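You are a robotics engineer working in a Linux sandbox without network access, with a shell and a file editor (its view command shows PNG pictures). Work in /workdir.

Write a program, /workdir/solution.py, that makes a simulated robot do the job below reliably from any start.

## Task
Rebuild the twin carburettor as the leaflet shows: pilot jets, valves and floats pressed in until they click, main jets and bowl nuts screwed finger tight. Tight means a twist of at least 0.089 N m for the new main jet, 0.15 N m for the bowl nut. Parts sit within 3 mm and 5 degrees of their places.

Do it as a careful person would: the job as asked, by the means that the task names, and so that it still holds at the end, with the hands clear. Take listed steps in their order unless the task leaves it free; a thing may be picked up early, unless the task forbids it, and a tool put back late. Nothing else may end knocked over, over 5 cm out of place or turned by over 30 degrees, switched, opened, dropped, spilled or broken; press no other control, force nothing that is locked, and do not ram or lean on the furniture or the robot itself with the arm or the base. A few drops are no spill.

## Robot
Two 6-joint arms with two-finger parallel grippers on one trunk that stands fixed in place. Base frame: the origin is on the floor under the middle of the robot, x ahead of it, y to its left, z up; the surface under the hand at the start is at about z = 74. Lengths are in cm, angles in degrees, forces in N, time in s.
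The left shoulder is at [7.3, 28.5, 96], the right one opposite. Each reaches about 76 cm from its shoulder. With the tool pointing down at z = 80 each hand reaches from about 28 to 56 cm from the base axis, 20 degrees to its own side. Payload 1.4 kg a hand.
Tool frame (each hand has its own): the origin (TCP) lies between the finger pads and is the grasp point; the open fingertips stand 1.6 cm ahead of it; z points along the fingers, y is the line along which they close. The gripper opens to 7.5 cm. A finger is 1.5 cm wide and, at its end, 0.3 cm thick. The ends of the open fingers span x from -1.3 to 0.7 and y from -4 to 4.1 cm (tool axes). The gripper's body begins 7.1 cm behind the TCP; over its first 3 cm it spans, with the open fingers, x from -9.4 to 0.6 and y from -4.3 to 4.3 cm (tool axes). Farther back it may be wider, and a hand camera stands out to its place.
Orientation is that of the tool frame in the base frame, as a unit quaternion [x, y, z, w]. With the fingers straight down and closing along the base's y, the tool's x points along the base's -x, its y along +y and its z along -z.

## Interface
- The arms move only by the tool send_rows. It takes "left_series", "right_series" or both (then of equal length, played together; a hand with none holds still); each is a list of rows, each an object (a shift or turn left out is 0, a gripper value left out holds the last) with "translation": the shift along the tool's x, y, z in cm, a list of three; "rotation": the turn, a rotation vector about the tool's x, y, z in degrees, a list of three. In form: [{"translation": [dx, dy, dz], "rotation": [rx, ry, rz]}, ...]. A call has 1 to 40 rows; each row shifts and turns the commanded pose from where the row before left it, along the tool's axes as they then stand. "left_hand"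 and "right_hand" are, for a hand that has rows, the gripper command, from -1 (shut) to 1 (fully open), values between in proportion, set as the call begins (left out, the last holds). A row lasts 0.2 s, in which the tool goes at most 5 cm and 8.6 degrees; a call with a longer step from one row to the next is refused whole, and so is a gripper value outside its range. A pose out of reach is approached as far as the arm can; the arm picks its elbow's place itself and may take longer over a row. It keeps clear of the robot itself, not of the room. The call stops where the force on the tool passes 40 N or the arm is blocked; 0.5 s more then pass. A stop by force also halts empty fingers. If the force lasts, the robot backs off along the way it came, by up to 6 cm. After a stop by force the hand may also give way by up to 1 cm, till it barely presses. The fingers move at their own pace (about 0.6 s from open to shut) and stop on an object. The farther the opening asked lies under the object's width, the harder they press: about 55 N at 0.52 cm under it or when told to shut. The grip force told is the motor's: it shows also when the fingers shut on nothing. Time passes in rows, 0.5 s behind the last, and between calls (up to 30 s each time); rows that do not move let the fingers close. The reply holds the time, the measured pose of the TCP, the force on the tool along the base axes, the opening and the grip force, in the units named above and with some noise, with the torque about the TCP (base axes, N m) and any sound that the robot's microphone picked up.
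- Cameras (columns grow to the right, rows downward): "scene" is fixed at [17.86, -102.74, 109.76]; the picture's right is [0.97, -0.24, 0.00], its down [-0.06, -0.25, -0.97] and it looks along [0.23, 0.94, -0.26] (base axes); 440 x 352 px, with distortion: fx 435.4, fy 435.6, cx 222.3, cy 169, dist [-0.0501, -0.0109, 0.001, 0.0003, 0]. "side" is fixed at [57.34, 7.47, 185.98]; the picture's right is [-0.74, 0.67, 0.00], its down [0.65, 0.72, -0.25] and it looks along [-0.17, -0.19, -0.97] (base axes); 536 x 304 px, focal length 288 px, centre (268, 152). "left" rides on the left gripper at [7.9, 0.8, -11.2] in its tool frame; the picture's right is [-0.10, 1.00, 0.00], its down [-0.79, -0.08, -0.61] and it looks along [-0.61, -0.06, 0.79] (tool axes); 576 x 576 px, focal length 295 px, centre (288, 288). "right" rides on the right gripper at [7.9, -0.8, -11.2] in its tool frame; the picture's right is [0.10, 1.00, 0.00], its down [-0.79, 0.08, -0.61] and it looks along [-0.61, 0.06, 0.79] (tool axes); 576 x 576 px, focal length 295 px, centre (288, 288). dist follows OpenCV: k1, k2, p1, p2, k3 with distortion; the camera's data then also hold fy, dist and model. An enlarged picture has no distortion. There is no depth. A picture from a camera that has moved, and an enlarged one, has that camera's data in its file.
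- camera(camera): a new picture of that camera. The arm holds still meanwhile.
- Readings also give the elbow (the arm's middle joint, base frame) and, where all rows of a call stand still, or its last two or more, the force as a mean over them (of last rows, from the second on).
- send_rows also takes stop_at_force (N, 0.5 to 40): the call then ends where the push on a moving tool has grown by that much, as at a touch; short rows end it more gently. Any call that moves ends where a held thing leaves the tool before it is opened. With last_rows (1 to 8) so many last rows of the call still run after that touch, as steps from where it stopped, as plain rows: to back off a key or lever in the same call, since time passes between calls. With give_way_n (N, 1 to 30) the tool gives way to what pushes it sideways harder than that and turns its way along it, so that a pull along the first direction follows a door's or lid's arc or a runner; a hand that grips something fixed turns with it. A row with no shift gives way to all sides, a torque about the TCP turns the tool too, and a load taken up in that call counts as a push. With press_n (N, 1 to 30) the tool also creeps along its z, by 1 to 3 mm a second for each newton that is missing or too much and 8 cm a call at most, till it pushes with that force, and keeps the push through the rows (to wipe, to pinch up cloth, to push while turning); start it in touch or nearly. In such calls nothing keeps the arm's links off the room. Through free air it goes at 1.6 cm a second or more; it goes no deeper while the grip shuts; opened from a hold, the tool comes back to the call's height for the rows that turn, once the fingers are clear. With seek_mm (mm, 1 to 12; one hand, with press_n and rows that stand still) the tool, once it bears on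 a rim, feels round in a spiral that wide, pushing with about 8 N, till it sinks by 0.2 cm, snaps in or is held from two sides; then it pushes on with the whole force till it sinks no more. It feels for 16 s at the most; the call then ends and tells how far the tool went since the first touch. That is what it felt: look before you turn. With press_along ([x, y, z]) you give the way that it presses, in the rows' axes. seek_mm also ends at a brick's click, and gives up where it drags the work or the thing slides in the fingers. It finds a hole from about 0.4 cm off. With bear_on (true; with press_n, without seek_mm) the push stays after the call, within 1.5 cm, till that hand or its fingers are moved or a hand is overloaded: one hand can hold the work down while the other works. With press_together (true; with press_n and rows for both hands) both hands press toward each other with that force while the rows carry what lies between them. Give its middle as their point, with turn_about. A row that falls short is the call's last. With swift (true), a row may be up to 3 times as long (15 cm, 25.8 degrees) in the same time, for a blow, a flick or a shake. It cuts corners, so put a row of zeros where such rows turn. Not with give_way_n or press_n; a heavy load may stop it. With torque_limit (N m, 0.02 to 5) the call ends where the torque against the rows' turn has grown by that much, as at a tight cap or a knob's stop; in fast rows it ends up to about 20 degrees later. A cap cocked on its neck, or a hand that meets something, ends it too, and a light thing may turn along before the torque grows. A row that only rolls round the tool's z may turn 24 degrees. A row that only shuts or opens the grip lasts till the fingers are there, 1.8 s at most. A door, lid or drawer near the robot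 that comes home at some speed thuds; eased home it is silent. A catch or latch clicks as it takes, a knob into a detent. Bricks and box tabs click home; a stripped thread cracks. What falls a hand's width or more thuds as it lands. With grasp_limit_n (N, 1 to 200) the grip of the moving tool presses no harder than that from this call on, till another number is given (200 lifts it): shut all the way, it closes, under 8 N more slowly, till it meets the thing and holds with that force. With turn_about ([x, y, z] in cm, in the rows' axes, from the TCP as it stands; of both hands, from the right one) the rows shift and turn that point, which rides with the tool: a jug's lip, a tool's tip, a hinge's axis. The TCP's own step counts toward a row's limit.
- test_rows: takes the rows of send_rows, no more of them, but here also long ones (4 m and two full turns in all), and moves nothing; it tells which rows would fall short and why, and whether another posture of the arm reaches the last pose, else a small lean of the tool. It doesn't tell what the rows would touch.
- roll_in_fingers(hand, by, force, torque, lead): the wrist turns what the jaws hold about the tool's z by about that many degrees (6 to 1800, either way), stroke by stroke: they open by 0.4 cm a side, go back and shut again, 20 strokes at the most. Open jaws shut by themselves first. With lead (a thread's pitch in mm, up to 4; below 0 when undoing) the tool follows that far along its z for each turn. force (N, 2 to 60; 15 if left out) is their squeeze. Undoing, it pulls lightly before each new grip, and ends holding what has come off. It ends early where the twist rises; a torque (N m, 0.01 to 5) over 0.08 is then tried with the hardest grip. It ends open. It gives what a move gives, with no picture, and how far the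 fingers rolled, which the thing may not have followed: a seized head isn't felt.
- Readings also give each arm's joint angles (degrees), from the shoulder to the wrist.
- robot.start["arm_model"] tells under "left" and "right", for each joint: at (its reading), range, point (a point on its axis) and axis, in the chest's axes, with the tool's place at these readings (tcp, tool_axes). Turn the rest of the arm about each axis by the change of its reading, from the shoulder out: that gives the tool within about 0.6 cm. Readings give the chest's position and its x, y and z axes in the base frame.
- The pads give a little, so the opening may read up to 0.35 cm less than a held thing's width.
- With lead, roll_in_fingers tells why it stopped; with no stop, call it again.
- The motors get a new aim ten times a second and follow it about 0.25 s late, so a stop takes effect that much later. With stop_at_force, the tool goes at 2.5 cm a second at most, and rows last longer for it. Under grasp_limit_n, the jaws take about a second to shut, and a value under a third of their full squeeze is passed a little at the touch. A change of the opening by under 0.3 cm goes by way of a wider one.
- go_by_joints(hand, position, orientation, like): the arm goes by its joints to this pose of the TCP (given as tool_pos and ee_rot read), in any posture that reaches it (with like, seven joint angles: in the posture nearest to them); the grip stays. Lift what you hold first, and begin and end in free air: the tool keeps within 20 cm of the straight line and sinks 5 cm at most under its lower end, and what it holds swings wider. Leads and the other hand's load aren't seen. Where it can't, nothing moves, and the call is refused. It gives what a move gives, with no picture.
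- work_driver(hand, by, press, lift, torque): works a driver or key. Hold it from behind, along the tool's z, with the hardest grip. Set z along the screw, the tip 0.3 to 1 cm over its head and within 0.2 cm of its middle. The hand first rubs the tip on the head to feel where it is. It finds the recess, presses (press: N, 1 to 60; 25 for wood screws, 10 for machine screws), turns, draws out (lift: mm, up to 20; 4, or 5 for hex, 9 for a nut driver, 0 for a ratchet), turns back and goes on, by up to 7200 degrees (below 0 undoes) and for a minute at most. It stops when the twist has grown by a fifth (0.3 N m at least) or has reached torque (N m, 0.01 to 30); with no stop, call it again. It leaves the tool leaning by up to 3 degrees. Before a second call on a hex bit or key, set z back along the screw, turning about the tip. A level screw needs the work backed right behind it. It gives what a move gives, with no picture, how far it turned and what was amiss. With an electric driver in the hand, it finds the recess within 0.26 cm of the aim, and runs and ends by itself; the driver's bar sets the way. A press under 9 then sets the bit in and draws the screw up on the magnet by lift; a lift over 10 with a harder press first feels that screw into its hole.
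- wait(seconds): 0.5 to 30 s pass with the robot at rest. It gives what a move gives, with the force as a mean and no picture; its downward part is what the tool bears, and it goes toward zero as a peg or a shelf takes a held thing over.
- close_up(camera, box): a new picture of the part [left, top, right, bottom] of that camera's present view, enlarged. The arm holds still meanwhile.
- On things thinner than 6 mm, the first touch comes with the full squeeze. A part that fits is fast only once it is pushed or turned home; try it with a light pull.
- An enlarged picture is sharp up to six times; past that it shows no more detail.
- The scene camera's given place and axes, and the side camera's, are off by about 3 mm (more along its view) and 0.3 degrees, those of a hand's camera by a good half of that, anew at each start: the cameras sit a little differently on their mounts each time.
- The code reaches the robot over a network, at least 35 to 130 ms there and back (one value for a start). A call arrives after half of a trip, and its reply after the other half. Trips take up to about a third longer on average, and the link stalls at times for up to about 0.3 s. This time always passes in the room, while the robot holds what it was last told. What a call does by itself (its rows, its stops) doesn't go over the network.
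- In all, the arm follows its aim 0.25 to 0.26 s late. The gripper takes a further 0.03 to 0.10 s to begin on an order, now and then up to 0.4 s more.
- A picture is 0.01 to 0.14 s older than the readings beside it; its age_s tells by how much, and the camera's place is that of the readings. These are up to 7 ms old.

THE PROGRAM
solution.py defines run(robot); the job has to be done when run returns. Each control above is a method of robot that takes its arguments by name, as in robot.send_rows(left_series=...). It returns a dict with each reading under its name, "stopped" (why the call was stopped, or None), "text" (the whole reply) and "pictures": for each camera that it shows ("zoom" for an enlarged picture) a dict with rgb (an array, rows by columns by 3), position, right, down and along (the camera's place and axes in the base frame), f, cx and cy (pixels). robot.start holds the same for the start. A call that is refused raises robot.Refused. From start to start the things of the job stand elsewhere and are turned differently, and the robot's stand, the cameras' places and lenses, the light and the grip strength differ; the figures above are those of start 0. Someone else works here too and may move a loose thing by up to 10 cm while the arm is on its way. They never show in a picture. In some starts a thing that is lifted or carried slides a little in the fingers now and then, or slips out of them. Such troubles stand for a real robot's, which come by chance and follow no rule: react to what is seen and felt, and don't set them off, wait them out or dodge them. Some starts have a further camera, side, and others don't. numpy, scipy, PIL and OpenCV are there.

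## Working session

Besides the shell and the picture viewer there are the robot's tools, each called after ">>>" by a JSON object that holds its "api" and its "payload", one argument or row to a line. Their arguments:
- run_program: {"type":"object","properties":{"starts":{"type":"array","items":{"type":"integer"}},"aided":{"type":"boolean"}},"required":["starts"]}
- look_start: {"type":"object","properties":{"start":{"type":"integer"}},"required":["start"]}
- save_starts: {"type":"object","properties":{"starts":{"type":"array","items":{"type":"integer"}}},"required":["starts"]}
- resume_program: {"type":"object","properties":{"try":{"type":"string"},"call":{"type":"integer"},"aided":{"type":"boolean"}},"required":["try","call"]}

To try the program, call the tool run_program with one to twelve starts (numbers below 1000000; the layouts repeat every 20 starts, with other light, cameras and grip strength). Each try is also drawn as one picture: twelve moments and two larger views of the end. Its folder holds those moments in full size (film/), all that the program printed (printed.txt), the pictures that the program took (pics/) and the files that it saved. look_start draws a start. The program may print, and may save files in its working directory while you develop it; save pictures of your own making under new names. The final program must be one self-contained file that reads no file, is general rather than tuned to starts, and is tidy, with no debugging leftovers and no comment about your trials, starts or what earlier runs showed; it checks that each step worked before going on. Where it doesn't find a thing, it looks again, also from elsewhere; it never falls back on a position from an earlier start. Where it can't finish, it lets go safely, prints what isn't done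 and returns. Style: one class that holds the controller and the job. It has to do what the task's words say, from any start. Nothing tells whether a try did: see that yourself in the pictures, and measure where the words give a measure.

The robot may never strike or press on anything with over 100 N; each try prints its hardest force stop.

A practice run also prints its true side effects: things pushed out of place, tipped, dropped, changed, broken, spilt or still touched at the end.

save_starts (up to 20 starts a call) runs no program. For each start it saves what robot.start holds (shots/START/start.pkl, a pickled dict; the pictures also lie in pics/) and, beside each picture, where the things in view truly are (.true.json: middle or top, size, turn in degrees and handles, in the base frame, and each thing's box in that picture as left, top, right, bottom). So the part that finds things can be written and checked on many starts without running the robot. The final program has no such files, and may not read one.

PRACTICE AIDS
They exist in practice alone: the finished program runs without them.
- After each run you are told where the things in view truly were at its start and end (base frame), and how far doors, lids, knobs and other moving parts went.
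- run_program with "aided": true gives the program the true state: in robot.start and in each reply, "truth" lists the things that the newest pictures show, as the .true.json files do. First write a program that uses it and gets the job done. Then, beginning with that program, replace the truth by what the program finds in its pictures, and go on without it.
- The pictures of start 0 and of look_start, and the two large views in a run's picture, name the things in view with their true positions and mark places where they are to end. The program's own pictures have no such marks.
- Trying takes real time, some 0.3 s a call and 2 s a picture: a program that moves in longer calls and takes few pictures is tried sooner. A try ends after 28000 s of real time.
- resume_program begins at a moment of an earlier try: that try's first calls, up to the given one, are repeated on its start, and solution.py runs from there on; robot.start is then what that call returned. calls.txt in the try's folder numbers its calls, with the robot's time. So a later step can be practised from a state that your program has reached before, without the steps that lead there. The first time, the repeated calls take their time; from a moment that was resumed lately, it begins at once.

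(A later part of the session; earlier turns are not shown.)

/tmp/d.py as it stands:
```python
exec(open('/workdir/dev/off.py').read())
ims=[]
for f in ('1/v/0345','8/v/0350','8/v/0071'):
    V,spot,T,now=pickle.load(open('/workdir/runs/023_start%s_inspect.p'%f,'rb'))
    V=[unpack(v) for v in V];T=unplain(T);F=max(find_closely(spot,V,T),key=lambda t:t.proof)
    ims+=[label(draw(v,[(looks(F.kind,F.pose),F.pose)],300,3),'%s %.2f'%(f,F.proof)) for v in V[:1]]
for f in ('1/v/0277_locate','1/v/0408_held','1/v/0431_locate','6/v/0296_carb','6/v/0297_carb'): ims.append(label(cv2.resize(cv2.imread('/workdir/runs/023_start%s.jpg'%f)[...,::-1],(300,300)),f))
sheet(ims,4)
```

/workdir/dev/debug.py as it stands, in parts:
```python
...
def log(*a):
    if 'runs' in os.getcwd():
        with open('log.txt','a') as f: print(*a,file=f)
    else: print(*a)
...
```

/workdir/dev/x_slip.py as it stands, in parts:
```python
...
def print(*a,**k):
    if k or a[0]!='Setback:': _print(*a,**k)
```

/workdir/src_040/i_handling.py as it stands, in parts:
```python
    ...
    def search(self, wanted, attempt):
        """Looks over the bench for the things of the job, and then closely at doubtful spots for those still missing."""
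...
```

```bash
cd /workdir && cat src/a_geometry.py src/b_shapes.py
```

```text
"""Rebuilds the twin carburettor in the leaflet's order.

Lengths are in cm. Poses are 4 x 4 matrices. Angles are in degrees, except joint vectors (radians).
"""
import collections
import functools
import itertools
import math
import re
from types import SimpleNamespace as Record

import cv2
import numpy as np
from scipy.fft import fft2, ifft2
from scipy.spatial.transform import Rotation

HANDS = ("left", "right")
BENCH = 74.0
UP = np.array([0.0, 0.0, 1.0])


# ---------------------------------------------------------------- poses

def shift(x=0.0, y=0.0, z=0.0):
    pose = np.eye(4)
    pose[:3, 3] = x, y, z
    return pose


def turn(axis, degrees):
    i, j = {"x": (1, 2), "y": (2, 0), "z": (0, 1)}[axis]
    c, s = math.cos(math.radians(degrees)), math.sin(math.radians(degrees))
    pose = np.eye(4)
    pose[i, i], pose[i, j], pose[j, i], pose[j, j] = c, -s, s, c
    return pose


def inverse(pose):
    back = np.eye(4)
    back[:3, :3] = pose[:3, :3].T
    back[:3, 3] = -pose[:3, 3] @ pose[:3, :3]
    return back


def apply(pose, points):
    return np.asarray(points, float) @ pose[:3, :3].T + pose[:3, 3]


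def length(vectors):
    return np.sqrt(np.sum(np.square(vectors), axis=-1))


def unit(vectors):
    return vectors / (length(vectors)[..., None] + 1e-12)


def wrap(degrees, period=360.0):
    return (degrees + period / 2) % period - period / 2


def heading(vector):
    return math.degrees(math.atan2(vector[1], vector[0]))


def angle(a, b):
    return math.degrees(math.acos(min(1.0, max(-1.0, float(unit(a) @ unit(b))))))


def nudged(pose, step):
    """The pose shifted by step[:3] and turned by the rotation vector step[3:], in its own axes."""
    change = shift(*step[:3])
    change[:3, :3] = cv2.Rodrigues(np.radians(np.asarray(step[3:], float)))[0]
    return pose @ change


def offset(origin, pose):
    """The step with which nudged() leads from origin to pose."""
    change = inverse(origin) @ pose
    return np.r_[change[:3, 3], Rotation.from_matrix(change[:3, :3]).as_rotvec(degrees=True)]


def alike(one, other, distance, degrees):
    step = offset(one, other)
    return length(step[:3]) < distance and length(step[3:]) < degrees


def blend(start, end, count):
    step = offset(start, end)
    return [nudged(start, step * (i + 1) / count) for i in range(count)]


def raised(pose, height):
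    return shift(0, 0, height) @ pose


def spun(pose, about, degrees):
    """The pose turned about the vertical through the origin of about."""
    return shift(*about[:3, 3]) @ turn("z", degrees) @ shift(*-about[:3, 3]) @ pose


def aimed(pose, axis):
    """The pose turned the shortest way so that its z lies along axis."""
    local = unit(axis @ pose[:3, :3])
    return nudged(pose, np.r_[0, 0, 0, unit(np.cross(UP, local)) * angle(UP, local)])


# ---------------------------------------------------------------- arms

ARM_BASE = {"left": np.array([6.0, 30.0, 96.0]), "right": np.array([6.0, -30.0, 96.0])}
LINKS = [((0, 0, 0), "z"), ((2, 0, 0), "y"), ((0, 0, 26.4), "y"), ((24.5, 0, 6), "y"), ((7.4, 0, 0), "z"),
         ((0, 0, 0), "x")]
FLANGE = shift(16.635, 0, -4.4) @ turn("y", 90)
JOINT_RANGE = np.radians([[-148, 148], [-88, 118], [-72, 85], [-88, 88], [-88, 88], [-118, 118]])
JOINT_PLAY = np.array([-0.105, 0.02, 0, 0.15, 0.15, 0])
JOINT_STIFFNESS = np.array([80, 80, 80, 10, 10, 10])
JOINT_SAG = np.array([0, 0.04, 0.11, 0, 0.3, 0])
JOINT_DRAG = np.array([0.12, 0.06, 0.25, 0.16, 0.17, 0.16])


def joint_frames(hand, joints):
    pose, frames = shift(*ARM_BASE[hand]), []
    for (link, axis), value in zip(LINKS, np.degrees(joints)):
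        step = turn(axis, value)
        step[:3, 3] = link
        pose = pose @ step
        frames.append(pose)
    return frames


def forward(hand, joints):
    return joint_frames(hand, joints)[-1] @ FLANGE


def backward(hand, tool):
    """Joint angles for a tool pose; beyond reach the elbow's angle lies outside its range."""
    wrist = tool @ inverse(FLANGE)
    x, y, z = wrist[:3, 3] - ARM_BASE[hand]
    swing = math.atan2(y, x)
    axes = turn("z", -math.degrees(swing)) @ wrist
    slope = math.atan2(-axes[2, 0], axes[0, 0])
    out, up = math.hypot(x, y) - 2 - 7.4 * math.cos(slope), z + 7.4 * math.sin(slope)
    upper, lower = 26.4, math.hypot(24.5, 6)
    bend = math.acos(min(1.0, max(-1.0, (out ** 2 + up ** 2 - upper ** 2 - lower ** 2) / (2 * upper * lower))))
    shoulder = math.atan2(out, up) - math.atan2(lower * math.sin(bend), upper + lower * math.cos(bend))
    elbow = bend - math.atan2(24.5, 6)
    return np.array([swing, shoulder, elbow, slope - shoulder - elbow, math.asin(min(1.0, max(-1.0, axes[1, 0]))),
                     math.atan2(-axes[1, 2], axes[1, 1])])


def joint_margin(joints):
    return math.degrees(min((joints - JOINT_RANGE[:, 0]).min(), (JOINT_RANGE[:, 1] - joints).min()))


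def load_torques(hand, joints, point, force):
    """The joint torques (N m) with which the hand exerts this force (N) at the point."""
    return np.array([frame[:3, "xyz".index(axis)] @ np.cross(point - frame[:3, 3], force) / 100
                     for frame, (_, axis) in zip(joint_frames(hand, joints), LINKS)])


def weight_torques(joints):
    """Torques (N m) of the arm's own weight about the shoulder, the elbow and the first two wrist joints."""
    shoulder, forearm, slope = np.cumsum(joints[1:4])
    wrist = (1.05 + 0.69 * math.cos(joints[4])) * math.cos(slope)
    elbow = wrist + 4.95 * math.cos(forearm) + 1.21 * math.sin(forearm)
    return np.array([0, elbow + 8.5 * math.sin(shoulder), elbow, wrist,
                     -0.69 * math.sin(joints[4]) * math.sin(slope), 0])


def joint_errors(trim, joints, swing):
    """True minus read joint angles: each joint's offset and sag, and its play taken up by weight or the last swing."""
    torques = weight_torques(joints)
    return np.radians(trim[:6] + JOINT_SAG * torques + JOINT_PLAY * np.r_[swing, np.tanh(torques[1:] / 0.15)])


def dragged(lag, joints, move):
    """How far friction keeps the joints behind their command, once they have been urged on by move."""
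    most = np.radians(JOINT_DRAG + abs(weight_torques(joints)) * [0, 0.03, 0, 0, 0, 0])
    return np.clip(lag + move, -most, most)


def stand_error(hand, trim):
    return nudged(shift(*ARM_BASE[hand]), trim[6:12]) @ shift(*-ARM_BASE[hand])


def true_tool(hand, trim, joints, swing):
    return stand_error(hand, trim) @ forward(hand, joints + joint_errors(trim, joints, swing))


def read_joints(hand, trim, tool, swing=0.0):
    """The joint readings at which the tool truly has this pose."""
    joints = backward(hand, inverse(stand_error(hand, trim)) @ tool)
    return joints - joint_errors(trim, joints - np.radians(trim[:6]), swing)


def pointing(yaw, pitch):
    """Fingers down with the camera behind them, then raised forward by pitch and turned by yaw."""
    return turn("z", yaw) @ turn("y", 180 - pitch)


# ---------------------------------------------------------------- pictures

def camera_pose(picture):
    pose = shift(*picture["position"])
    axes = np.column_stack([picture["right"], picture["down"], picture["along"]])
    pose[:3, :3] = Rotation.from_matrix(axes).as_matrix()
    return pose


def project(view, points):
    local = (np.asarray(points, float) - view.pose[:3, 3]) @ view.pose[:3, :3]
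    return view.centre + view.f * local[..., :2] / np.maximum(local[..., 2:], 0.5)


def from_above(view, image, height, corner, size, cell):
    """The image redrawn on a level grid at that height; columns run along x and rows along y."""
    lens = np.array([[view.f, 0, view.centre[0]], [0, view.f, view.centre[1]], [0, 0, 1]])
    grid = np.array([[cell, 0, corner[0]], [0, cell, corner[1]], [0, 0, height], [0, 0, 1]])
    return cv2.warpPerspective(image, lens @ inverse(view.pose)[:3] @ grid, size,
                               flags=cv2.INTER_LINEAR | cv2.WARP_INVERSE_MAP)
from a_geometry import *


# ---------------------------------------------------------------- shapes

def circle(radius, z, count=32):
    angles = np.arange(count) * 2 * np.pi / count
    return np.column_stack([radius * np.cos(angles), radius * np.sin(angles), np.full(count, z)])


def hexagon(flats, z):
    return circle(flats / math.sqrt(3), z, 6)


def rounded(half_x, half_y, radius, z):
    corners = np.array([[1, 1, 0], [-1, 1, 0], [-1, -1, 0], [1, -1, 0]]) * [half_x - radius, half_y - radius, 0]
    if radius == 0:
        return corners + [0, 0, z]
    arc = circle(radius, z, 24)
    return np.vstack([corner + arc[np.arange(6 * i, 6 * i + 7) % 24] for i, corner in enumerate(corners)])


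def loft(rings, at=np.eye(4), seen=True, solid=True):
    """A skin over a stack of level rings, outside upward and then down any bore."""
    return Record(rings=np.array(rings, float), at=at, seen=seen, solid=solid)


def lathe(profile, at=np.eye(4), **kind):
    return loft([circle(radius, z) for radius, z in profile], at, **kind)


def block(xs, ys, zs, at=np.eye(4), radius=0, **kind):
    rings = [rounded((xs[1] - xs[0]) / 2, (ys[1] - ys[0]) / 2, radius, z) for z in zs]
    return loft(rings, at @ shift(sum(xs) / 2, sum(ys) / 2), **kind)


def loft_edges(piece):
    """Each edge's two ends and the normals of the two faces that meet in it."""
    rings, after = piece.rings, np.roll(piece.rings, -1, axis=1)
    faces = unit(np.cross(after[1:] - rings[:-1], rings[1:] - after[:-1]))
    cap = np.broadcast_to(UP, faces[:1].shape)
    bore = rings[-1, 0, 2] < rings[-2, 0, 2]
    inward = unit(np.cross(UP, after[-1:] - rings[-1:]))
    capped = np.concatenate([-cap, faces, inward if bore else cap])
    around = np.stack([rings, after, capped[:-1], capped[1:]], axis=2)
    upward = np.stack([rings[:-1], rings[1:], np.roll(faces, 1, axis=1), faces], axis=2)
    edges = np.concatenate([around, upward]).reshape(-1, 4, 3) @ piece.at[:3, :3].T
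    edges[:, :2] += piece.at[:3, 3]
    return edges


def loft_solids(piece):
    """Convex solids, each as 26 planes (normal, -distance), that fill the loft's rising stretches."""
    sides, solids = circle(1, 0, 24), []
    for low, high in zip(piece.rings[:-1], piece.rings[1:]):
        rise = high[0, 2] - low[0, 2]
        if rise > 0.1:
            near, far = (low @ sides.T).max(0), (high @ sides.T).max(0)
            lean = (far - near) / rise
            walls = np.column_stack([sides[:, :2], -lean, lean * low[0, 2] - near]) / np.hypot(1, lean)[:, None]
            planes = np.vstack([walls, [0, 0, -1, low[0, 2]], [0, 0, 1, -high[0, 2]]])
            solids.append((planes @ inverse(piece.at), apply(piece.at, np.vstack([low, high]))))
    return solids


def shape_from(edges, solids, spacing):
    """Edge samples for matching pictures, and convex solids for hiding and for clearance."""
    spans = length(edges[:, 1] - edges[:, 0])
    sharp = np.sum(edges[:, 2] * edges[:, 3], axis=1) < 0.9
    marks = np.arange(spacing / 2, spans.sum(), spacing)
    owner = np.searchsorted(np.cumsum(spans), marks)
    tangents = unit(edges[owner, 1] - edges[owner, 0])
    points = edges[owner, 1] - tangents * (np.cumsum(spans)[owner] - marks)[:, None]
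    middles = np.array([(corners.min(0) + corners.max(0)) / 2 for _, corners in solids])
    return Record(points=points, tangents=tangents, faces=edges[owner, 2:], sharp=sharp[owner], spacing=spacing,
                  planes=np.array([planes for planes, _ in solids], np.float32), middles=middles,
                  radii=np.array([length(corners - m).max() for (_, corners), m in zip(solids, middles)]),
                  hulls=[corners for _, corners in solids], corners=np.unique(np.round(edges[:, 0], 3), axis=0))


def make_shape(pieces, spacing):
    edges = np.concatenate([loft_edges(piece) for piece in pieces if piece.seen])
    return shape_from(edges, [solid for piece in pieces if piece.solid for solid in loft_solids(piece)], spacing)


def contour_of(shape, heights=()):
    """The shape without its creases, except for those at these heights."""
    kept = (abs(shape.points[:, 2:] - np.array(heights)) < 0.005).any(1) & (abs(shape.tangents[:, 2]) < 0.01)
    return Record(**{**vars(shape), "sharp": kept})


def thinned(points, cell):
    return points[np.unique(np.round(points / cell), axis=0, return_index=True)[1]]


def hidden(shape, pose, eye, points, margin=-0.03):
    """Which of the points the shape, grown by margin, hides from the eye."""
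    back = inverse(pose)
    eye, points = apply(back, eye), apply(back, points)
    rays, to_middles = unit(points - eye), shape.middles - eye
    ray, solid = np.nonzero(np.sum(to_middles ** 2, axis=1) - (rays @ to_middles.T) ** 2
                            < (shape.radii + margin) ** 2)
    at_eye = (shape.planes @ np.r_[eye, 1].astype(np.float32) - np.float32(margin))[solid]
    rate = (shape.planes[solid, :, :3] @ (points - eye).astype(np.float32)[ray, :, None])[..., 0] + np.float32(1e-9)
    crossing = -at_eye / rate
    enter, leave = np.where(rate < 0, crossing, 0).max(1), np.where(rate > 0, crossing, 1).min(1)
    return np.bincount(ray[(0 < enter) & (enter < leave)], minlength=len(points)) > 0


def distances(shape, pose, points, limit):
    """How far each of the points is from the shape, at most limit; negative inside."""
    points, result = apply(inverse(pose), points), np.full(len(points), limit, np.float32)
    gaps = np.sum(points ** 2, axis=1)[:, None] + np.sum(shape.middles ** 2, axis=1) - 2 * points @ shape.middles.T
    point, solid = np.nonzero(gaps < (shape.radii + limit) ** 2)
    extended = np.column_stack([points, np.ones(len(points))]).astype(np.float32)
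    np.minimum.at(result, point, (shape.planes[solid] @ extended[point, :, None]).max(1)[:, 0])
    return result


def clearance(shape, pose, points, limit=2.0):
    return float(distances(shape, pose, points, limit).min(initial=limit))
```

```bash
cd /workdir && cat dev/t_at.py dev/t_why.py dev/t_hang.py; grep -h -E "=====|shut" runs/041_start127/log.txt | grep -A1 ===== | grep -v '^--' | cut -c1-110 | head -50
```

```text
# python dev/t_at.py RUN:START:CALL x y z radius [n] : cut-outs of a saved survey round a TRUE point
exec(open('/workdir/dev/off.py').read())
def load(a):
    r,s,n=a.split(':');V,T,truth,_=pickle.load(open('/workdir/runs/%s_start%s/v/%04d_survey.p'%(r,s,int(n)),'rb'));return [unpack(v) for v in V],unplain(T),truth
def mine(T,truth,p):
    c=[t for t in T if t.kind is CARB][0];t=[t for t in truth if t['name']=='twin carburettor'][0]
    return apply(c.pose@inverse(shift(*t['centre'][:2],74)@turn('z',t['yaw'])),p)
if __name__=='__main__' and sys.argv[0].endswith('t_at.py'):
  ims=[]
  for a in sys.argv[1:]:
    a,*x=a.split(',');x=list(map(float,x));V,T,truth=load(a);p=mine(T,truth,x[:3]);print(a,p,apply(inverse([t for t in T if t.kind is CARB][0].pose),p));n=0
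    for i,v in sorted(enumerate(V),key=lambda iv:length(iv[1].pose[:3,3]-p)):
        q=project(v,p)
        if q.min()>0 and q.max()<len(v.rgb) and not hidden(v.screens[0][0],v.tool,v.pose[:3,3],p[None])[0] and n<12:
            ims.append(label(np.ascontiguousarray(cv2.resize(cut_out(v,p,x[3]).rgb,(260,260),interpolation=cv2.INTER_CUBIC)[::-1,::-1]),'%s %d'%(a[4:],i)));n+=1
    ims+=[ims[0]*0]*(-len(ims)%6)
  sheet(ims,6)
exec(open('/workdir/dev/off.py').read())
for a in sys.argv[1:]:
    r,s,n,k,ch=a.split(':');d=pickle.load(open(glob.glob('/workdir/runs/%s_start%s/state_%04d_*.p'%(r,s,int(n)))[0],'rb'));arms=[Record(**{**x,'mishaps':[]}) for x in d['arms'].values()];T=unplain(d['things']);carb=[t for t in T if t.kind is CARB][0];k=KINDS[k.replace('_',' ')]
    for g in [t for t in T if t.kind is k and t.chamber is None]:
        O=[t for t in T if t is not g];t0=time.process_time();print(a,middle_of(g).round(1),'z',g.pose[:3,2].round(2),'x',g.pose[:3,0].round(2),'near',[(t.kind.name,round(clearance(t.kind.shape,t.pose,apply(g.pose,k.cloud),5),1)) for t in O if clearance(t.kind.shape,t.pose,apply(g.pose,k.cloud),5)<5])
        st=rest_station(arms,O,k,g.pose,skewed=True);W=[w for x in st.ways.values() for w in x];R=[w for w in W if strain(w.arm,w.tool,st.lift)<9e9];Q=sorted(((min(room_at(st,w,w.tool),room_at(st,w,raised(w.tool,st.lift))),w.width,round(lean(w.tool))) for w in R),reverse=True)
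        print('   ways',len(W),'reach',len(R),'rooms',np.round(Q[:4],2).tolist())
        c=best_chain(arms,O,g,carb.pose@CHAMBERS[int(ch)]@k.seat,3)
        print('   %.0fs'%(time.process_time()-t0),*['[%s w%.1f %.0f/%.2f>%.0f/%.2f c%.0f up %.1f]'%(c.hand[0],c.take.width,lean(c.take.tool),c.take.room,lean(c.leave.tool),c.leave.room,c.cost,c.end.pose[2,2]) for c in c.carries])
exec(open('/workdir/dev/t_at.py').read())
gf=green_frame
def green_frame(spot,views,*a):
    s,p=gf(spot,views,*a)
    if os.environ.get('V'): print('   frame',spot.round(1),len(views),'%.2f'%s,p[:3,3].round(1),'%.0f'%angle(UP,p[:3,2]))
    return s,p
ims=[]
for a in sys.argv[1:]:
    V,T,truth=load(a);T=[t for t in T if t.kind is not GASKET or t.chamber is not None];t0=time.process_time()
    for v in V: prepare(v)
    for t in T: explain(V,t)
    print(a,[(mine(T,truth,t['centre']).round(1),t['tilt']) for t in truth if t['name']=='bowl gasket'])
    F=sorted(find_gaskets(V,T),key=lambda o:-o.proof);n=len(T);admit(F,[],T,.1)
    print('   %.0fs'%(time.process_time()-t0),*['%.2f %s %.0f;'%(o.proof,middle_of(o).round(1),angle(UP,o.pose[:3,2])) for o in T[n:]],' | ',*['%.2f %s;'%(o.proof,middle_of(o).round()) for o in F],flush=True)
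    o=min(T[n:],key=lambda o:o.proof,default=None)
    if o: ims+=[label(draw(v,[(GASKET.shape,o.pose)],260,1.2),a) for v in views_of(V,GASKET,o.pose,screens_near(T[:n],o.pose[:3,3]),6)];ims+=[ims[0]*0]*(-len(ims)%6)
if ims: sheet(ims,6)
0 t0 ===== emulsion tube 0 0
65 t145 shut 0.96 26.8 [-0.01 -0.    2.74]
72 t156 ===== emulsion tube 0 1
156 t329 shut 0.94 32.8 [ 0.03 -0.    2.68]
163 t339 ===== emulsion tube 0 1
255 t590 shut 3.12 27.2 [-0.13  0.22  1.6 ]
305 t673 ===== emulsion tube 1 0
315 t689 shut 1.0 27.4 [-0.08  0.    2.62]
322 t700 ===== emulsion tube 1 1
401 t891 shut 0.6 51.2 [-0.11 -0.    0.47]
441 t949 ===== emulsion tube 1 1
444 t952 ===== pilot jet 0 0
462 t988 shut 0.7 34.8 [0.01 0.   1.86]
479 t1012 ===== pilot jet 0 1
491 t1036 shut 0.71 28.9 [0.02 0.   1.85]
497 t1043 ===== pilot jet 1 0
513 t1065 shut 0.71 27.1 [-0.03 -0.    1.77]
520 t1076 ===== pilot jet 1 1
601 t1273 shut 0.71 25.6 [-0.09  0.    1.79]
644 t1336 ===== pilot jet 1 1
656 t1353 shut 0.7 40.9 [-0.05 -0.    1.85]
```

```bash
cd /workdir && cat dev/debug.py dev/x_full.py dev/x_slip.py dev/build.py; cat dev/sum; df -h /workdir | tail -1
```

```text
import pickle,time,sys,resource
cv2.setNumThreads(1)
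np.set_printoptions(precision=2,suppress=True,linewidth=200)
def log(*a):
    if 'runs' in os.getcwd():
        with open('log.txt','a') as f: print(*a,file=f)
    else: print(*a)
def pack(v): return {**{k:x for k,x in vars(v).items() if k not in('rgb','cache','screens')},'jpg':cv2.imencode('.jpg',v.rgb[...,::-1],[cv2.IMWRITE_JPEG_QUALITY,96,cv2.IMWRITE_JPEG_SAMPLING_FACTOR,cv2.IMWRITE_JPEG_SAMPLING_FACTOR_444])[1]}
class Spy:
    def __init__(s,r,n=0):
        s.r=r;s.start=r.start;s.Refused=r.Refused;s.n=n;s.truth={};s.now=[];s.take(r.start);s.cmd={};s.fr=[];s.tag=None
        if n: s.start={**s.wait(seconds=.5),'pictures':pickle.load(open('/workdir/shots/0/start.pkl','rb'))['pictures']}
    def take(s,o):
        if o.get('truth'): s.now=o['truth']
        for t in o.get('truth') or []: s.truth[t['name'],tuple(np.round(t['centre']))]=t
    def __getattr__(s,name):
        def f(**k):
            o=getattr(s.r,name)(**k);s.n+=1;s.take(o)
            for h in HANDS:
                if h+'_tool_pos' not in o: continue
                rd=lambda o:np.r_[np.c_[Rotation.from_quat(o[h+'_ee_rot']).as_matrix(),o[h+'_tool_pos']],[[0,0,0,1]]]
                c=s.cmd.get(h,rd(s.start))
                for row in k.get(h+'_series',[]): c=nudged(c,row['translation']+row['rotation'])
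                s.cmd[h]=rd(o) if o.get('stopped') and h+'_series' in k else c
                if h+'_series' in k: s.fr.append((s.n,h,np.degrees(backward(h,s.cmd[h])),np.degrees(backward(h,rd(o))),len(k[h+'_series']),o[h+'_contact_force'],getattr(s,'tag',None)))
            extra=[l for l in o['text'].split('\n') if not l.startswith(('left','right','chest','clock','taken','head'))]
            extra=[l for l in extra if not l.startswith(('stopped','stops so'))]
            if os.path.exists('/workdir/STOP') or os.path.exists('STOP'): raise Exception('STOP')
            if (extra and name not in('close_up','camera')) or o.get('stopped'): log('   #',s.n,name,o.get('stopped'),extra)
            return o
        return f
NAMES={'emulsion tube':TUBE,'new pilot jet':PILOT,'float valve':VALVE,'new main jet':MAIN,'carburettor float':FLOAT,'bowl gasket':GASKET,'carburettor bowl':BOWL,'bowl nut':NUT,'twin carburettor':CARB}
def from_truth(truth):
    T=[Record(kind=STAND,pose=np.eye(4),chamber=None)]
    for t in truth:
        k=NAMES.get(t['name'])
        if k:
            T.append(Record(kind=k,pose=shift(*t['centre'][:2],t['foot_top_z'][0])@turn('z',t['yaw'])@shift(0,-k.middle[1]),chamber=None))
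            if k is GASKET and t['centre'][2]<78: T.append(Record(kind=TRAY,pose=T[-1].pose@shift(-5,-5.8,-1.8),chamber=None))
    return T
def overlay(v,items,size=400,crop=1.0):
    P=[outline(s,p,v,v.screens,most=500).pixels for s,p in items];A=np.vstack(P+[np.zeros((0,2))])
    lo,w=np.zeros(2),v.rgb.shape[1]
    if crop and len(A)>3: w=min(w,max(np.ptp(A,axis=0))*1.3*crop);lo=np.clip((A.min(0)+A.max(0))/2-w/2,0,v.rgb.shape[1]-w)
    k=size/w;im=cv2.warpAffine(v.rgb,np.array([[k,0,-k*lo[0]],[0,k,-k*lo[1]]]),(size,size),flags=cv2.INTER_CUBIC)
    for pts,c in zip(P,[(255,0,0),(0,255,0),(0,128,255)]*9):
        for p in (pts-lo)*k: cv2.circle(im,(int(round(p[0]*8)),int(round(p[1]*8))),4,c,-1,cv2.LINE_AA,3)
    return np.ascontiguousarray(im[::-1,::-1])
KINDS={k.name:k for k in LEAFLET_ORDER+(CARB,TRAY,LEAFLET,STAND)}
lean=lambda t:math.degrees(math.atan2(-t[2,0],-t[2,2]))
def plain(things): return [{**vars(t),'kind':t.kind.name} for t in things]
def unplain(L): return [Record(**{'propped':False,**t,'kind':KINDS[t['kind']]}) for t in L]
class Dev(Rebuilder):
    def trace(s,*a): log('%d t%.0f'%(s.robot.n,s.reading['clock']),*[round(float(x),2) if isinstance(x,float) else x for x in a])
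    def show(s,tag,*a):
        os.makedirs('v',exist_ok=True);n='v/%04d_%s'%(s.robot.n,tag)
        if tag=='plan':
            return s.trace('PLAN',middle_of(a[0]).round(1),'up %.2f'%a[0].pose[2,2],*['[%s %.0f/%.2f>%.0f/%.2f c%.0f @%s]'%(k.hand[0],lean(k.take.tool),k.take.room,lean(k.leave.tool),k.leave.room,k.cost,k.end.pose[:3,3].round(1)) for k in a[1]])
        if tag=='survey':
            if s.carb: pickle.dump(([pack(v) for v in a[0]],plain(s.things),list(s.robot.truth.values()),getattr(s,'drops',[])),open(n+'.p','wb'))
            return
        if tag=='inspect':
            pickle.dump(([pack(v) for v in a[0]],a[1],plain(s.things),s.robot.now),open(n+'.p','wb'))
            return s.trace('INSPECT',a[1].round(1),len(a[0]),*['%s %.2f %s %s;'%(t.kind.name,t.proof,middle_of(t).round(1),t.pose[:3,2].round(1)) for t in sorted(a[2],key=lambda t:-t.proof)[:3]])
        v,shape,before,f=a
        if v is None: return s.trace(tag,'NO VIEW')
        c=shift(*shape.points.mean(0));s.trace(tag,(f.pose@c-before@c)[:3,3],offset(before,f.pose)[3:].round(1),'share %.2f len %.1f'%(f.share,f.length))
        cv2.imwrite(n+'.jpg',overlay(v,[(shape,f.pose)])[...,::-1]);pickle.dump((pack(v),before,f.pose,plain(s.things),s.step),open(n+'.p','wb'))
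    def rel(s,arm,seat):
        P=arm.tool@arm.held.grip;h=heading(arm.tool[:3,1])-90;R=s.reading
        return '%s h %.2f tilt %.1f F %s Tz %s op %.2f'%(turn('z',-h)[:2,:3]@(P-seat)[:3,3],s.height_over(arm,seat),angle(P[:3,2],seat[:3,2]),R.get(arm.hand+'_mean force',R[arm.hand+'_contact_force']),R[arm.hand+'_ft_torque'][2],arm.opening)
    def attempt(s,step,*a):
        ok=super().attempt(step,*a)
        if not ok:
            os.makedirs('v',exist_ok=True);arm=min(s.arms.values(),key=lambda a:a.tool[2,3]);log('   at',arm.hand,apply(arm.tool,PAD).round(1),'lean %.0f'%lean(arm.tool),np.degrees(arm.joints).round(),'op',arm.opening)
            cv2.imwrite('v/%04d_fail.jpg'%s.robot.n,np.asarray(s.robot.camera(camera=arm.hand)['pictures'][arm.hand]['rgb'],np.uint8)[::-1,::-1,::-1])
        s.fails=getattr(s,'fails',0)+(not ok)
        if s.fails>=MAXFAILS: raise Exception('too many setbacks')
        return ok
    def survey(s,x):
        s.robot.truth={};return super().survey(x)
    def do_step(s,kind,ch,n):
        return super().do_step(kind,ch,n)
    def save(s,name,ch=None):
        if ch is not None:
            s.done.append(s.step);s.trace('DONE',name.name,ch,'cpu %.0f'%time.process_time(),[(t['centre'],t['tilt']) for t in s.robot.now if NAMES.get(t['name']) is name]);name=name.name.replace(' ','')+str(ch)
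        pickle.dump(dict(arms={h:vars(a) for h,a in s.arms.items()},things=plain(s.things),done=s.done),open('state_%04d_%s.p'%(s.robot.n,name),'wb'))
    def restore(s,f):
        d=pickle.load(open(f,'rb'));s.things=unplain(d['things']);s.carb=[t for t in s.things if t.kind is CARB][0];s.done=d['done']
        for t in s.things: t.done=getattr(t,'done',(t.kind.name,t.chamber) in s.done)
        for h,a in d['arms'].items(): s.arms[h]=Record(**{'lag':np.zeros(6),'mishaps':[],**a})
        s.note(s.reading)
def yaw_of(T): return heading(T[:3,1])-90
def START(): return int(os.getcwd().split('start')[-1].split('_')[0])
import traceback
RESUME=None;MAXFAILS=7;UNTIL=2700
TESTS={69:('bowl',(105,)),78:('float',(90,180)),85:('pilot jet',0),87:('main jet',0),92:('bowl',(105,))}
class Clumsy(Dev):
    def insert(s,arm,ch):
        if s.test and s.step==(s.test[0],1):
            s.test=None;s.send(arm,[shift(*s.carb.pose[:3,0]*1.7)@arm.tool]);s.send(arm,[],arm.held.width+1,rest=2);s.send(arm,[],0,rest=2);raise RuntimeError('dropped on purpose')
        super().insert(arm,ch)
    def do_step(s,kind,ch,n):
        if s.reading['clock']>UNTIL and n: raise Exception('too late')
        if s.test and s.test[1] and (kind.name,ch)==(s.test[0],1):
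            s.step=(kind.name,ch);degs=s.test[1];s.test=None;part=s.loose(kind)[0]
            for deg in degs:
                old=kind.tips;kind.tips=(deg,);P=[p for p in free_poses(kind,s.others(part),True) if p[2,2]<.9];kind.tips=old
                a=rest_station(s.arms.values(),s.others(part),kind,part.pose);c=None
                for p in P: c=best_carry(a,rest_station(s.arms.values(),s.others(part),kind,p),c.cost if c else 150) or c
                s.show('plan',part,[c]);arm=s.use(c.hand);s.pick(arm,part,c);s.bring(arm,rest_station,c.end.pose);s.put_down(arm,c.end.pose)
            s.lose(part,'overturned on purpose')
        return super().do_step(kind,ch,n)
def run(robot):
    s=Clumsy(Spy(robot,int(RESUME.split('state_')[1][:4]) if RESUME else 0));s.done=[];s.test=TESTS.get(START())
    try:
        if RESUME: s.restore(RESUME)
        s.rebuild()
    except Exception: log('CRASH',traceback.format_exc())
    s.trace('END',len(set(s.done)),'cpu',time.process_time(),'mem',resource.getrusage(0).ru_maxrss//1024)
import traceback
RESUME=None;MAXFAILS=60;UNTIL=1700
L={'float valve':0,'float':2,'gasket':2,'bowl':2};SM={'emulsion tube':1,'pilot jet':1,'float valve':1}
T='emulsion tube';PLANS={120:{T:0,'float':3},121:{T:0,'float':3},122:{T:0,'main jet':0,'float':3},125:{'float':2,'gasket':3},129:{T:0,'float':2,'gasket':2,'bowl':2},127:{T:2,'pilot jet':2},131:{T:0,'float valve':3},133:{'pilot jet':2,'float':2},138:{T:0,'main jet':3},123:{'gasket':2,'bowl':2}}
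class Clumsy(Dev):
    def slip(s,arm,poses):
        s.left[s.step]-=1;s.send(arm,poses,arm.held.width+.8,rest=2);log('DROP',s.step,(inverse(s.seat_of(arm.held.kind,s.step[1]))@arm.tool@arm.held.grip)[:3,3]);s.send(arm,[],0,rest=2);s.bad=0
        raise RuntimeError('dropped on purpose')
    def due(s,arm):
        return arm.held and arm.held.chamber is None and arm.held.kind.name==s.step[0] and s.left.setdefault(s.step,s.plan[s.step[0]])>0 and s.going
    def bring(s,arm,at,pose):
        s.going=at is seat_station;s.when=s.rnd.uniform(.45,1.2)
        try: super().bring(arm,at,pose)
        except: s.going=False;raise
    def travel(s,arm,goal,opening=None):
        if s.due(arm) and s.when<1.05:
            R=route(arm,eased(arm,goal),s.others(arm.held),arm.opening);k=min(len(R)-1,int(len(R)*s.when));s.send(arm,R[:k]);s.slip(arm,R[k:k+1])
        super().travel(arm,goal,opening)
    def lower(s,arm,*a):
        if s.due(arm): s.going=False;s.slip(arm,[])
        return super().lower(arm,*a)
    def steps_left(s): return [x for x in super().steps_left() if x[0].name in s.plan and (x[0].name,x[1]) not in s.skipped]
    def do_step(s,kind,ch,n):
        if s.reading['clock']>UNTIL: raise Exception('too late')
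        s.bad=s.bad+1 if n else 0
        if s.bad>3: log('GIVE UP',kind.name,ch);s.skipped+=[(kind.name,0),(kind.name,1)];return
        return super().do_step(kind,ch,s.bad)
def run(robot):
    s=Clumsy(Spy(robot,int(RESUME.split('state_')[1][:4]) if RESUME else 0));s.done=[];s.plan=PLANS[START()];s.left={};s.skipped=[];s.going=False;s.bad=0;s.rnd=np.random.default_rng(START())
    try:
        if RESUME: s.restore(RESUME)
        s.rebuild()
    except Exception: log('CRASH',traceback.format_exc())
    s.trace('END',len(set(s.done)),'cpu',time.process_time(),'mem',resource.getrusage(0).ru_maxrss//1024)
_print=print
def print(*a,**k):
    if k or a[0]!='Setback:': _print(*a,**k)
import sys,glob,re
parts=[re.sub(r'^from [a-z]_\w+ import \*\n','',open(f).read(),flags=re.M) for f in sorted(glob.glob('src/*.py'))]
s=''
for p in parts:
    p=p.strip('\n')+'\n';s+=('' if not s else '\n' if p.startswith('    ') else '\n\n')+p
if len(sys.argv)>1:
    s="import os\nfor k in('OMP','OPENBLAS'): os.environ[k+'_NUM_THREADS']='1'\n"+s+'\n\n'+open('dev/debug.py').read()+''.join('\n\n'+open(f).read() for f in sys.argv[1:] if f!='-')
else: s=''.join(l for l in s.splitlines(True) if not re.match(r'\s*(self\.)?(trace|show|save)\(',l))
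open('solution.py','w').write(s);compile(s,'solution.py','exec');print(len(s.splitlines()),'lines')
#!/bin/bash
for d in /workdir/runs/$1_start*; do echo "== ${d##*start}"; grep -E "SETBACK|CRASH|END|leant|pop|crack|thud|Error" $d/log.txt | sed 's/; the commanded pose is now the measured one//;s/  */ /g' | cut -c1-${2:-150} | head -${3:-14}; done
/dev/vda        252G   15G   67G  19% /
```

```bash
cd /workdir && python - <<'E'
import glob,re,collections
D=collections.defaultdict(list)
for f in glob.glob('runs/0[34]*_start*/log.txt'):
    k=None
    for l in open(f):
        m=re.search(r'===== (.*) \d \d',l)
        if m:k=m.group(1)
        m=re.search(r' shut (\S+)',l)
        if m:D[k].append(round(float(m.group(1)),1))
for k in D:print(k,sorted(collections.Counter(D[k]).items()))
E
cat dev/off.py; rm -f pics/m.jpg; python dev/t_at.py 041:129:278,41.9,-9.8,76.4,4 041:122:635,46.2,0.6,86.8,4 041:121:533,37.5,-24.6,77.7,4
```

```text
emulsion tube [(0.6, 1), (0.9, 16), (1.0, 65), (3.1, 1)]
pilot jet [(0.3, 2), (0.7, 83), (1.6, 1), (2.1, 1)]
float valve [(0.1, 1), (0.6, 2), (0.8, 46), (0.9, 37), (1.6, 1)]
main jet [(0.8, 397), (0.9, 2), (4.6, 1)]
float [(4.6, 81), (4.8, 1)]
gasket [(0.2, 3), (0.6, 2), (5.6, 1), (6.5, 43), (6.6, 20)]
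bowl [(5.5, 18), (5.6, 29), (6.5, 6)]
bowl nut [(0.0, 1), (1.6, 294), (1.7, 5), (1.8, 3)]
None [(0.0, 2), (0.8, 3), (0.9, 6), (1.6, 8), (4.6, 10), (4.7, 1), (5.5, 2), (5.6, 10), (6.5, 9), (6.6, 5)]
import os,sys,glob
for k in('OMP','OPENBLAS'): os.environ[k+'_NUM_THREADS']='1'
import re
_s=''
for _f in sorted(glob.glob('/workdir/src/*.py')): _s+=re.sub(r'^from [a-z]_\w+ import \*\n','',open(_f).read(),flags=re.M)+'\n'
_s+=open('/workdir/dev/debug.py').read();open('/tmp/all_%d.py'%os.getpid(),'w').write(_s);exec(compile(_s,'/tmp/all_%d.py'%os.getpid(),'exec'))
def unpack(d):
    v=Record(**d);v.rgb=np.ascontiguousarray(cv2.imdecode(v.jpg,1)[...,::-1]);v.cache={};v.screens=[(hand_shape(round(v.opening,1)),v.tool,.05)];return v
def survey(s):
    d=pickle.load(open(sorted(glob.glob(f'/workdir/runs/*_start{s}/survey.p'))[-1],'rb'));d['views']=[unpack(v) for v in d['views']];return Record(**d)
def draw(v,items,size=576,crop=False):
    P=[outline(s,p,v,[*v.screens,*[(a,b,-.03) for a,b in items if b is not p]],most=700).pixels for s,p in items];A=np.vstack(P+[np.zeros((0,2))])
    lo,w=np.zeros(2),v.rgb.shape[1]
    if crop and len(A)>3: w=max(np.ptp(A,axis=0))*1.25*crop;lo=(A.min(0)+A.max(0))/2-w/2
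    k=size/w;im=cv2.warpAffine(v.rgb,np.array([[k,0,-k*lo[0]],[0,k,-k*lo[1]]]),(size,size),flags=cv2.INTER_CUBIC)
    for pts,c in zip(P,[(255,0,0),(0,255,0),(0,128,255),(255,0,255),(0,255,255)]*9):
        for p in (pts-lo)*k: cv2.circle(im,(int(round(p[0]*8)),int(round(p[1]*8))),5,c,-1,cv2.LINE_AA,3)
    return np.ascontiguousarray(im[::-1,::-1])
def label(im,t): cv2.putText(im,str(t),(3,14),0,.45,(0,0,0),3);cv2.putText(im,str(t),(3,14),0,.45,(255,255,0),1);return im
def sheet(ims,cols,out='/workdir/pics/m.jpg'):
    ims=list(ims);ims+=[ims[0]*0]*(-len(ims)%cols)
    cv2.imwrite(out,np.vstack([np.hstack(ims[i:i+cols]) for i in range(0,len(ims),cols)])[...,::-1],[cv2.IMWRITE_JPEG_QUALITY,90])
041:129:278 [ 42.33 -10.63  76.37] [-1.41 13.29  2.4 ]
041:122:635 [46.63 -0.75 86.88] [ 5.69 -0.94 12.8 ]
041:121:533 [ 36.34 -24.78  77.81] [24.23 -6.39  3.7 ]
```

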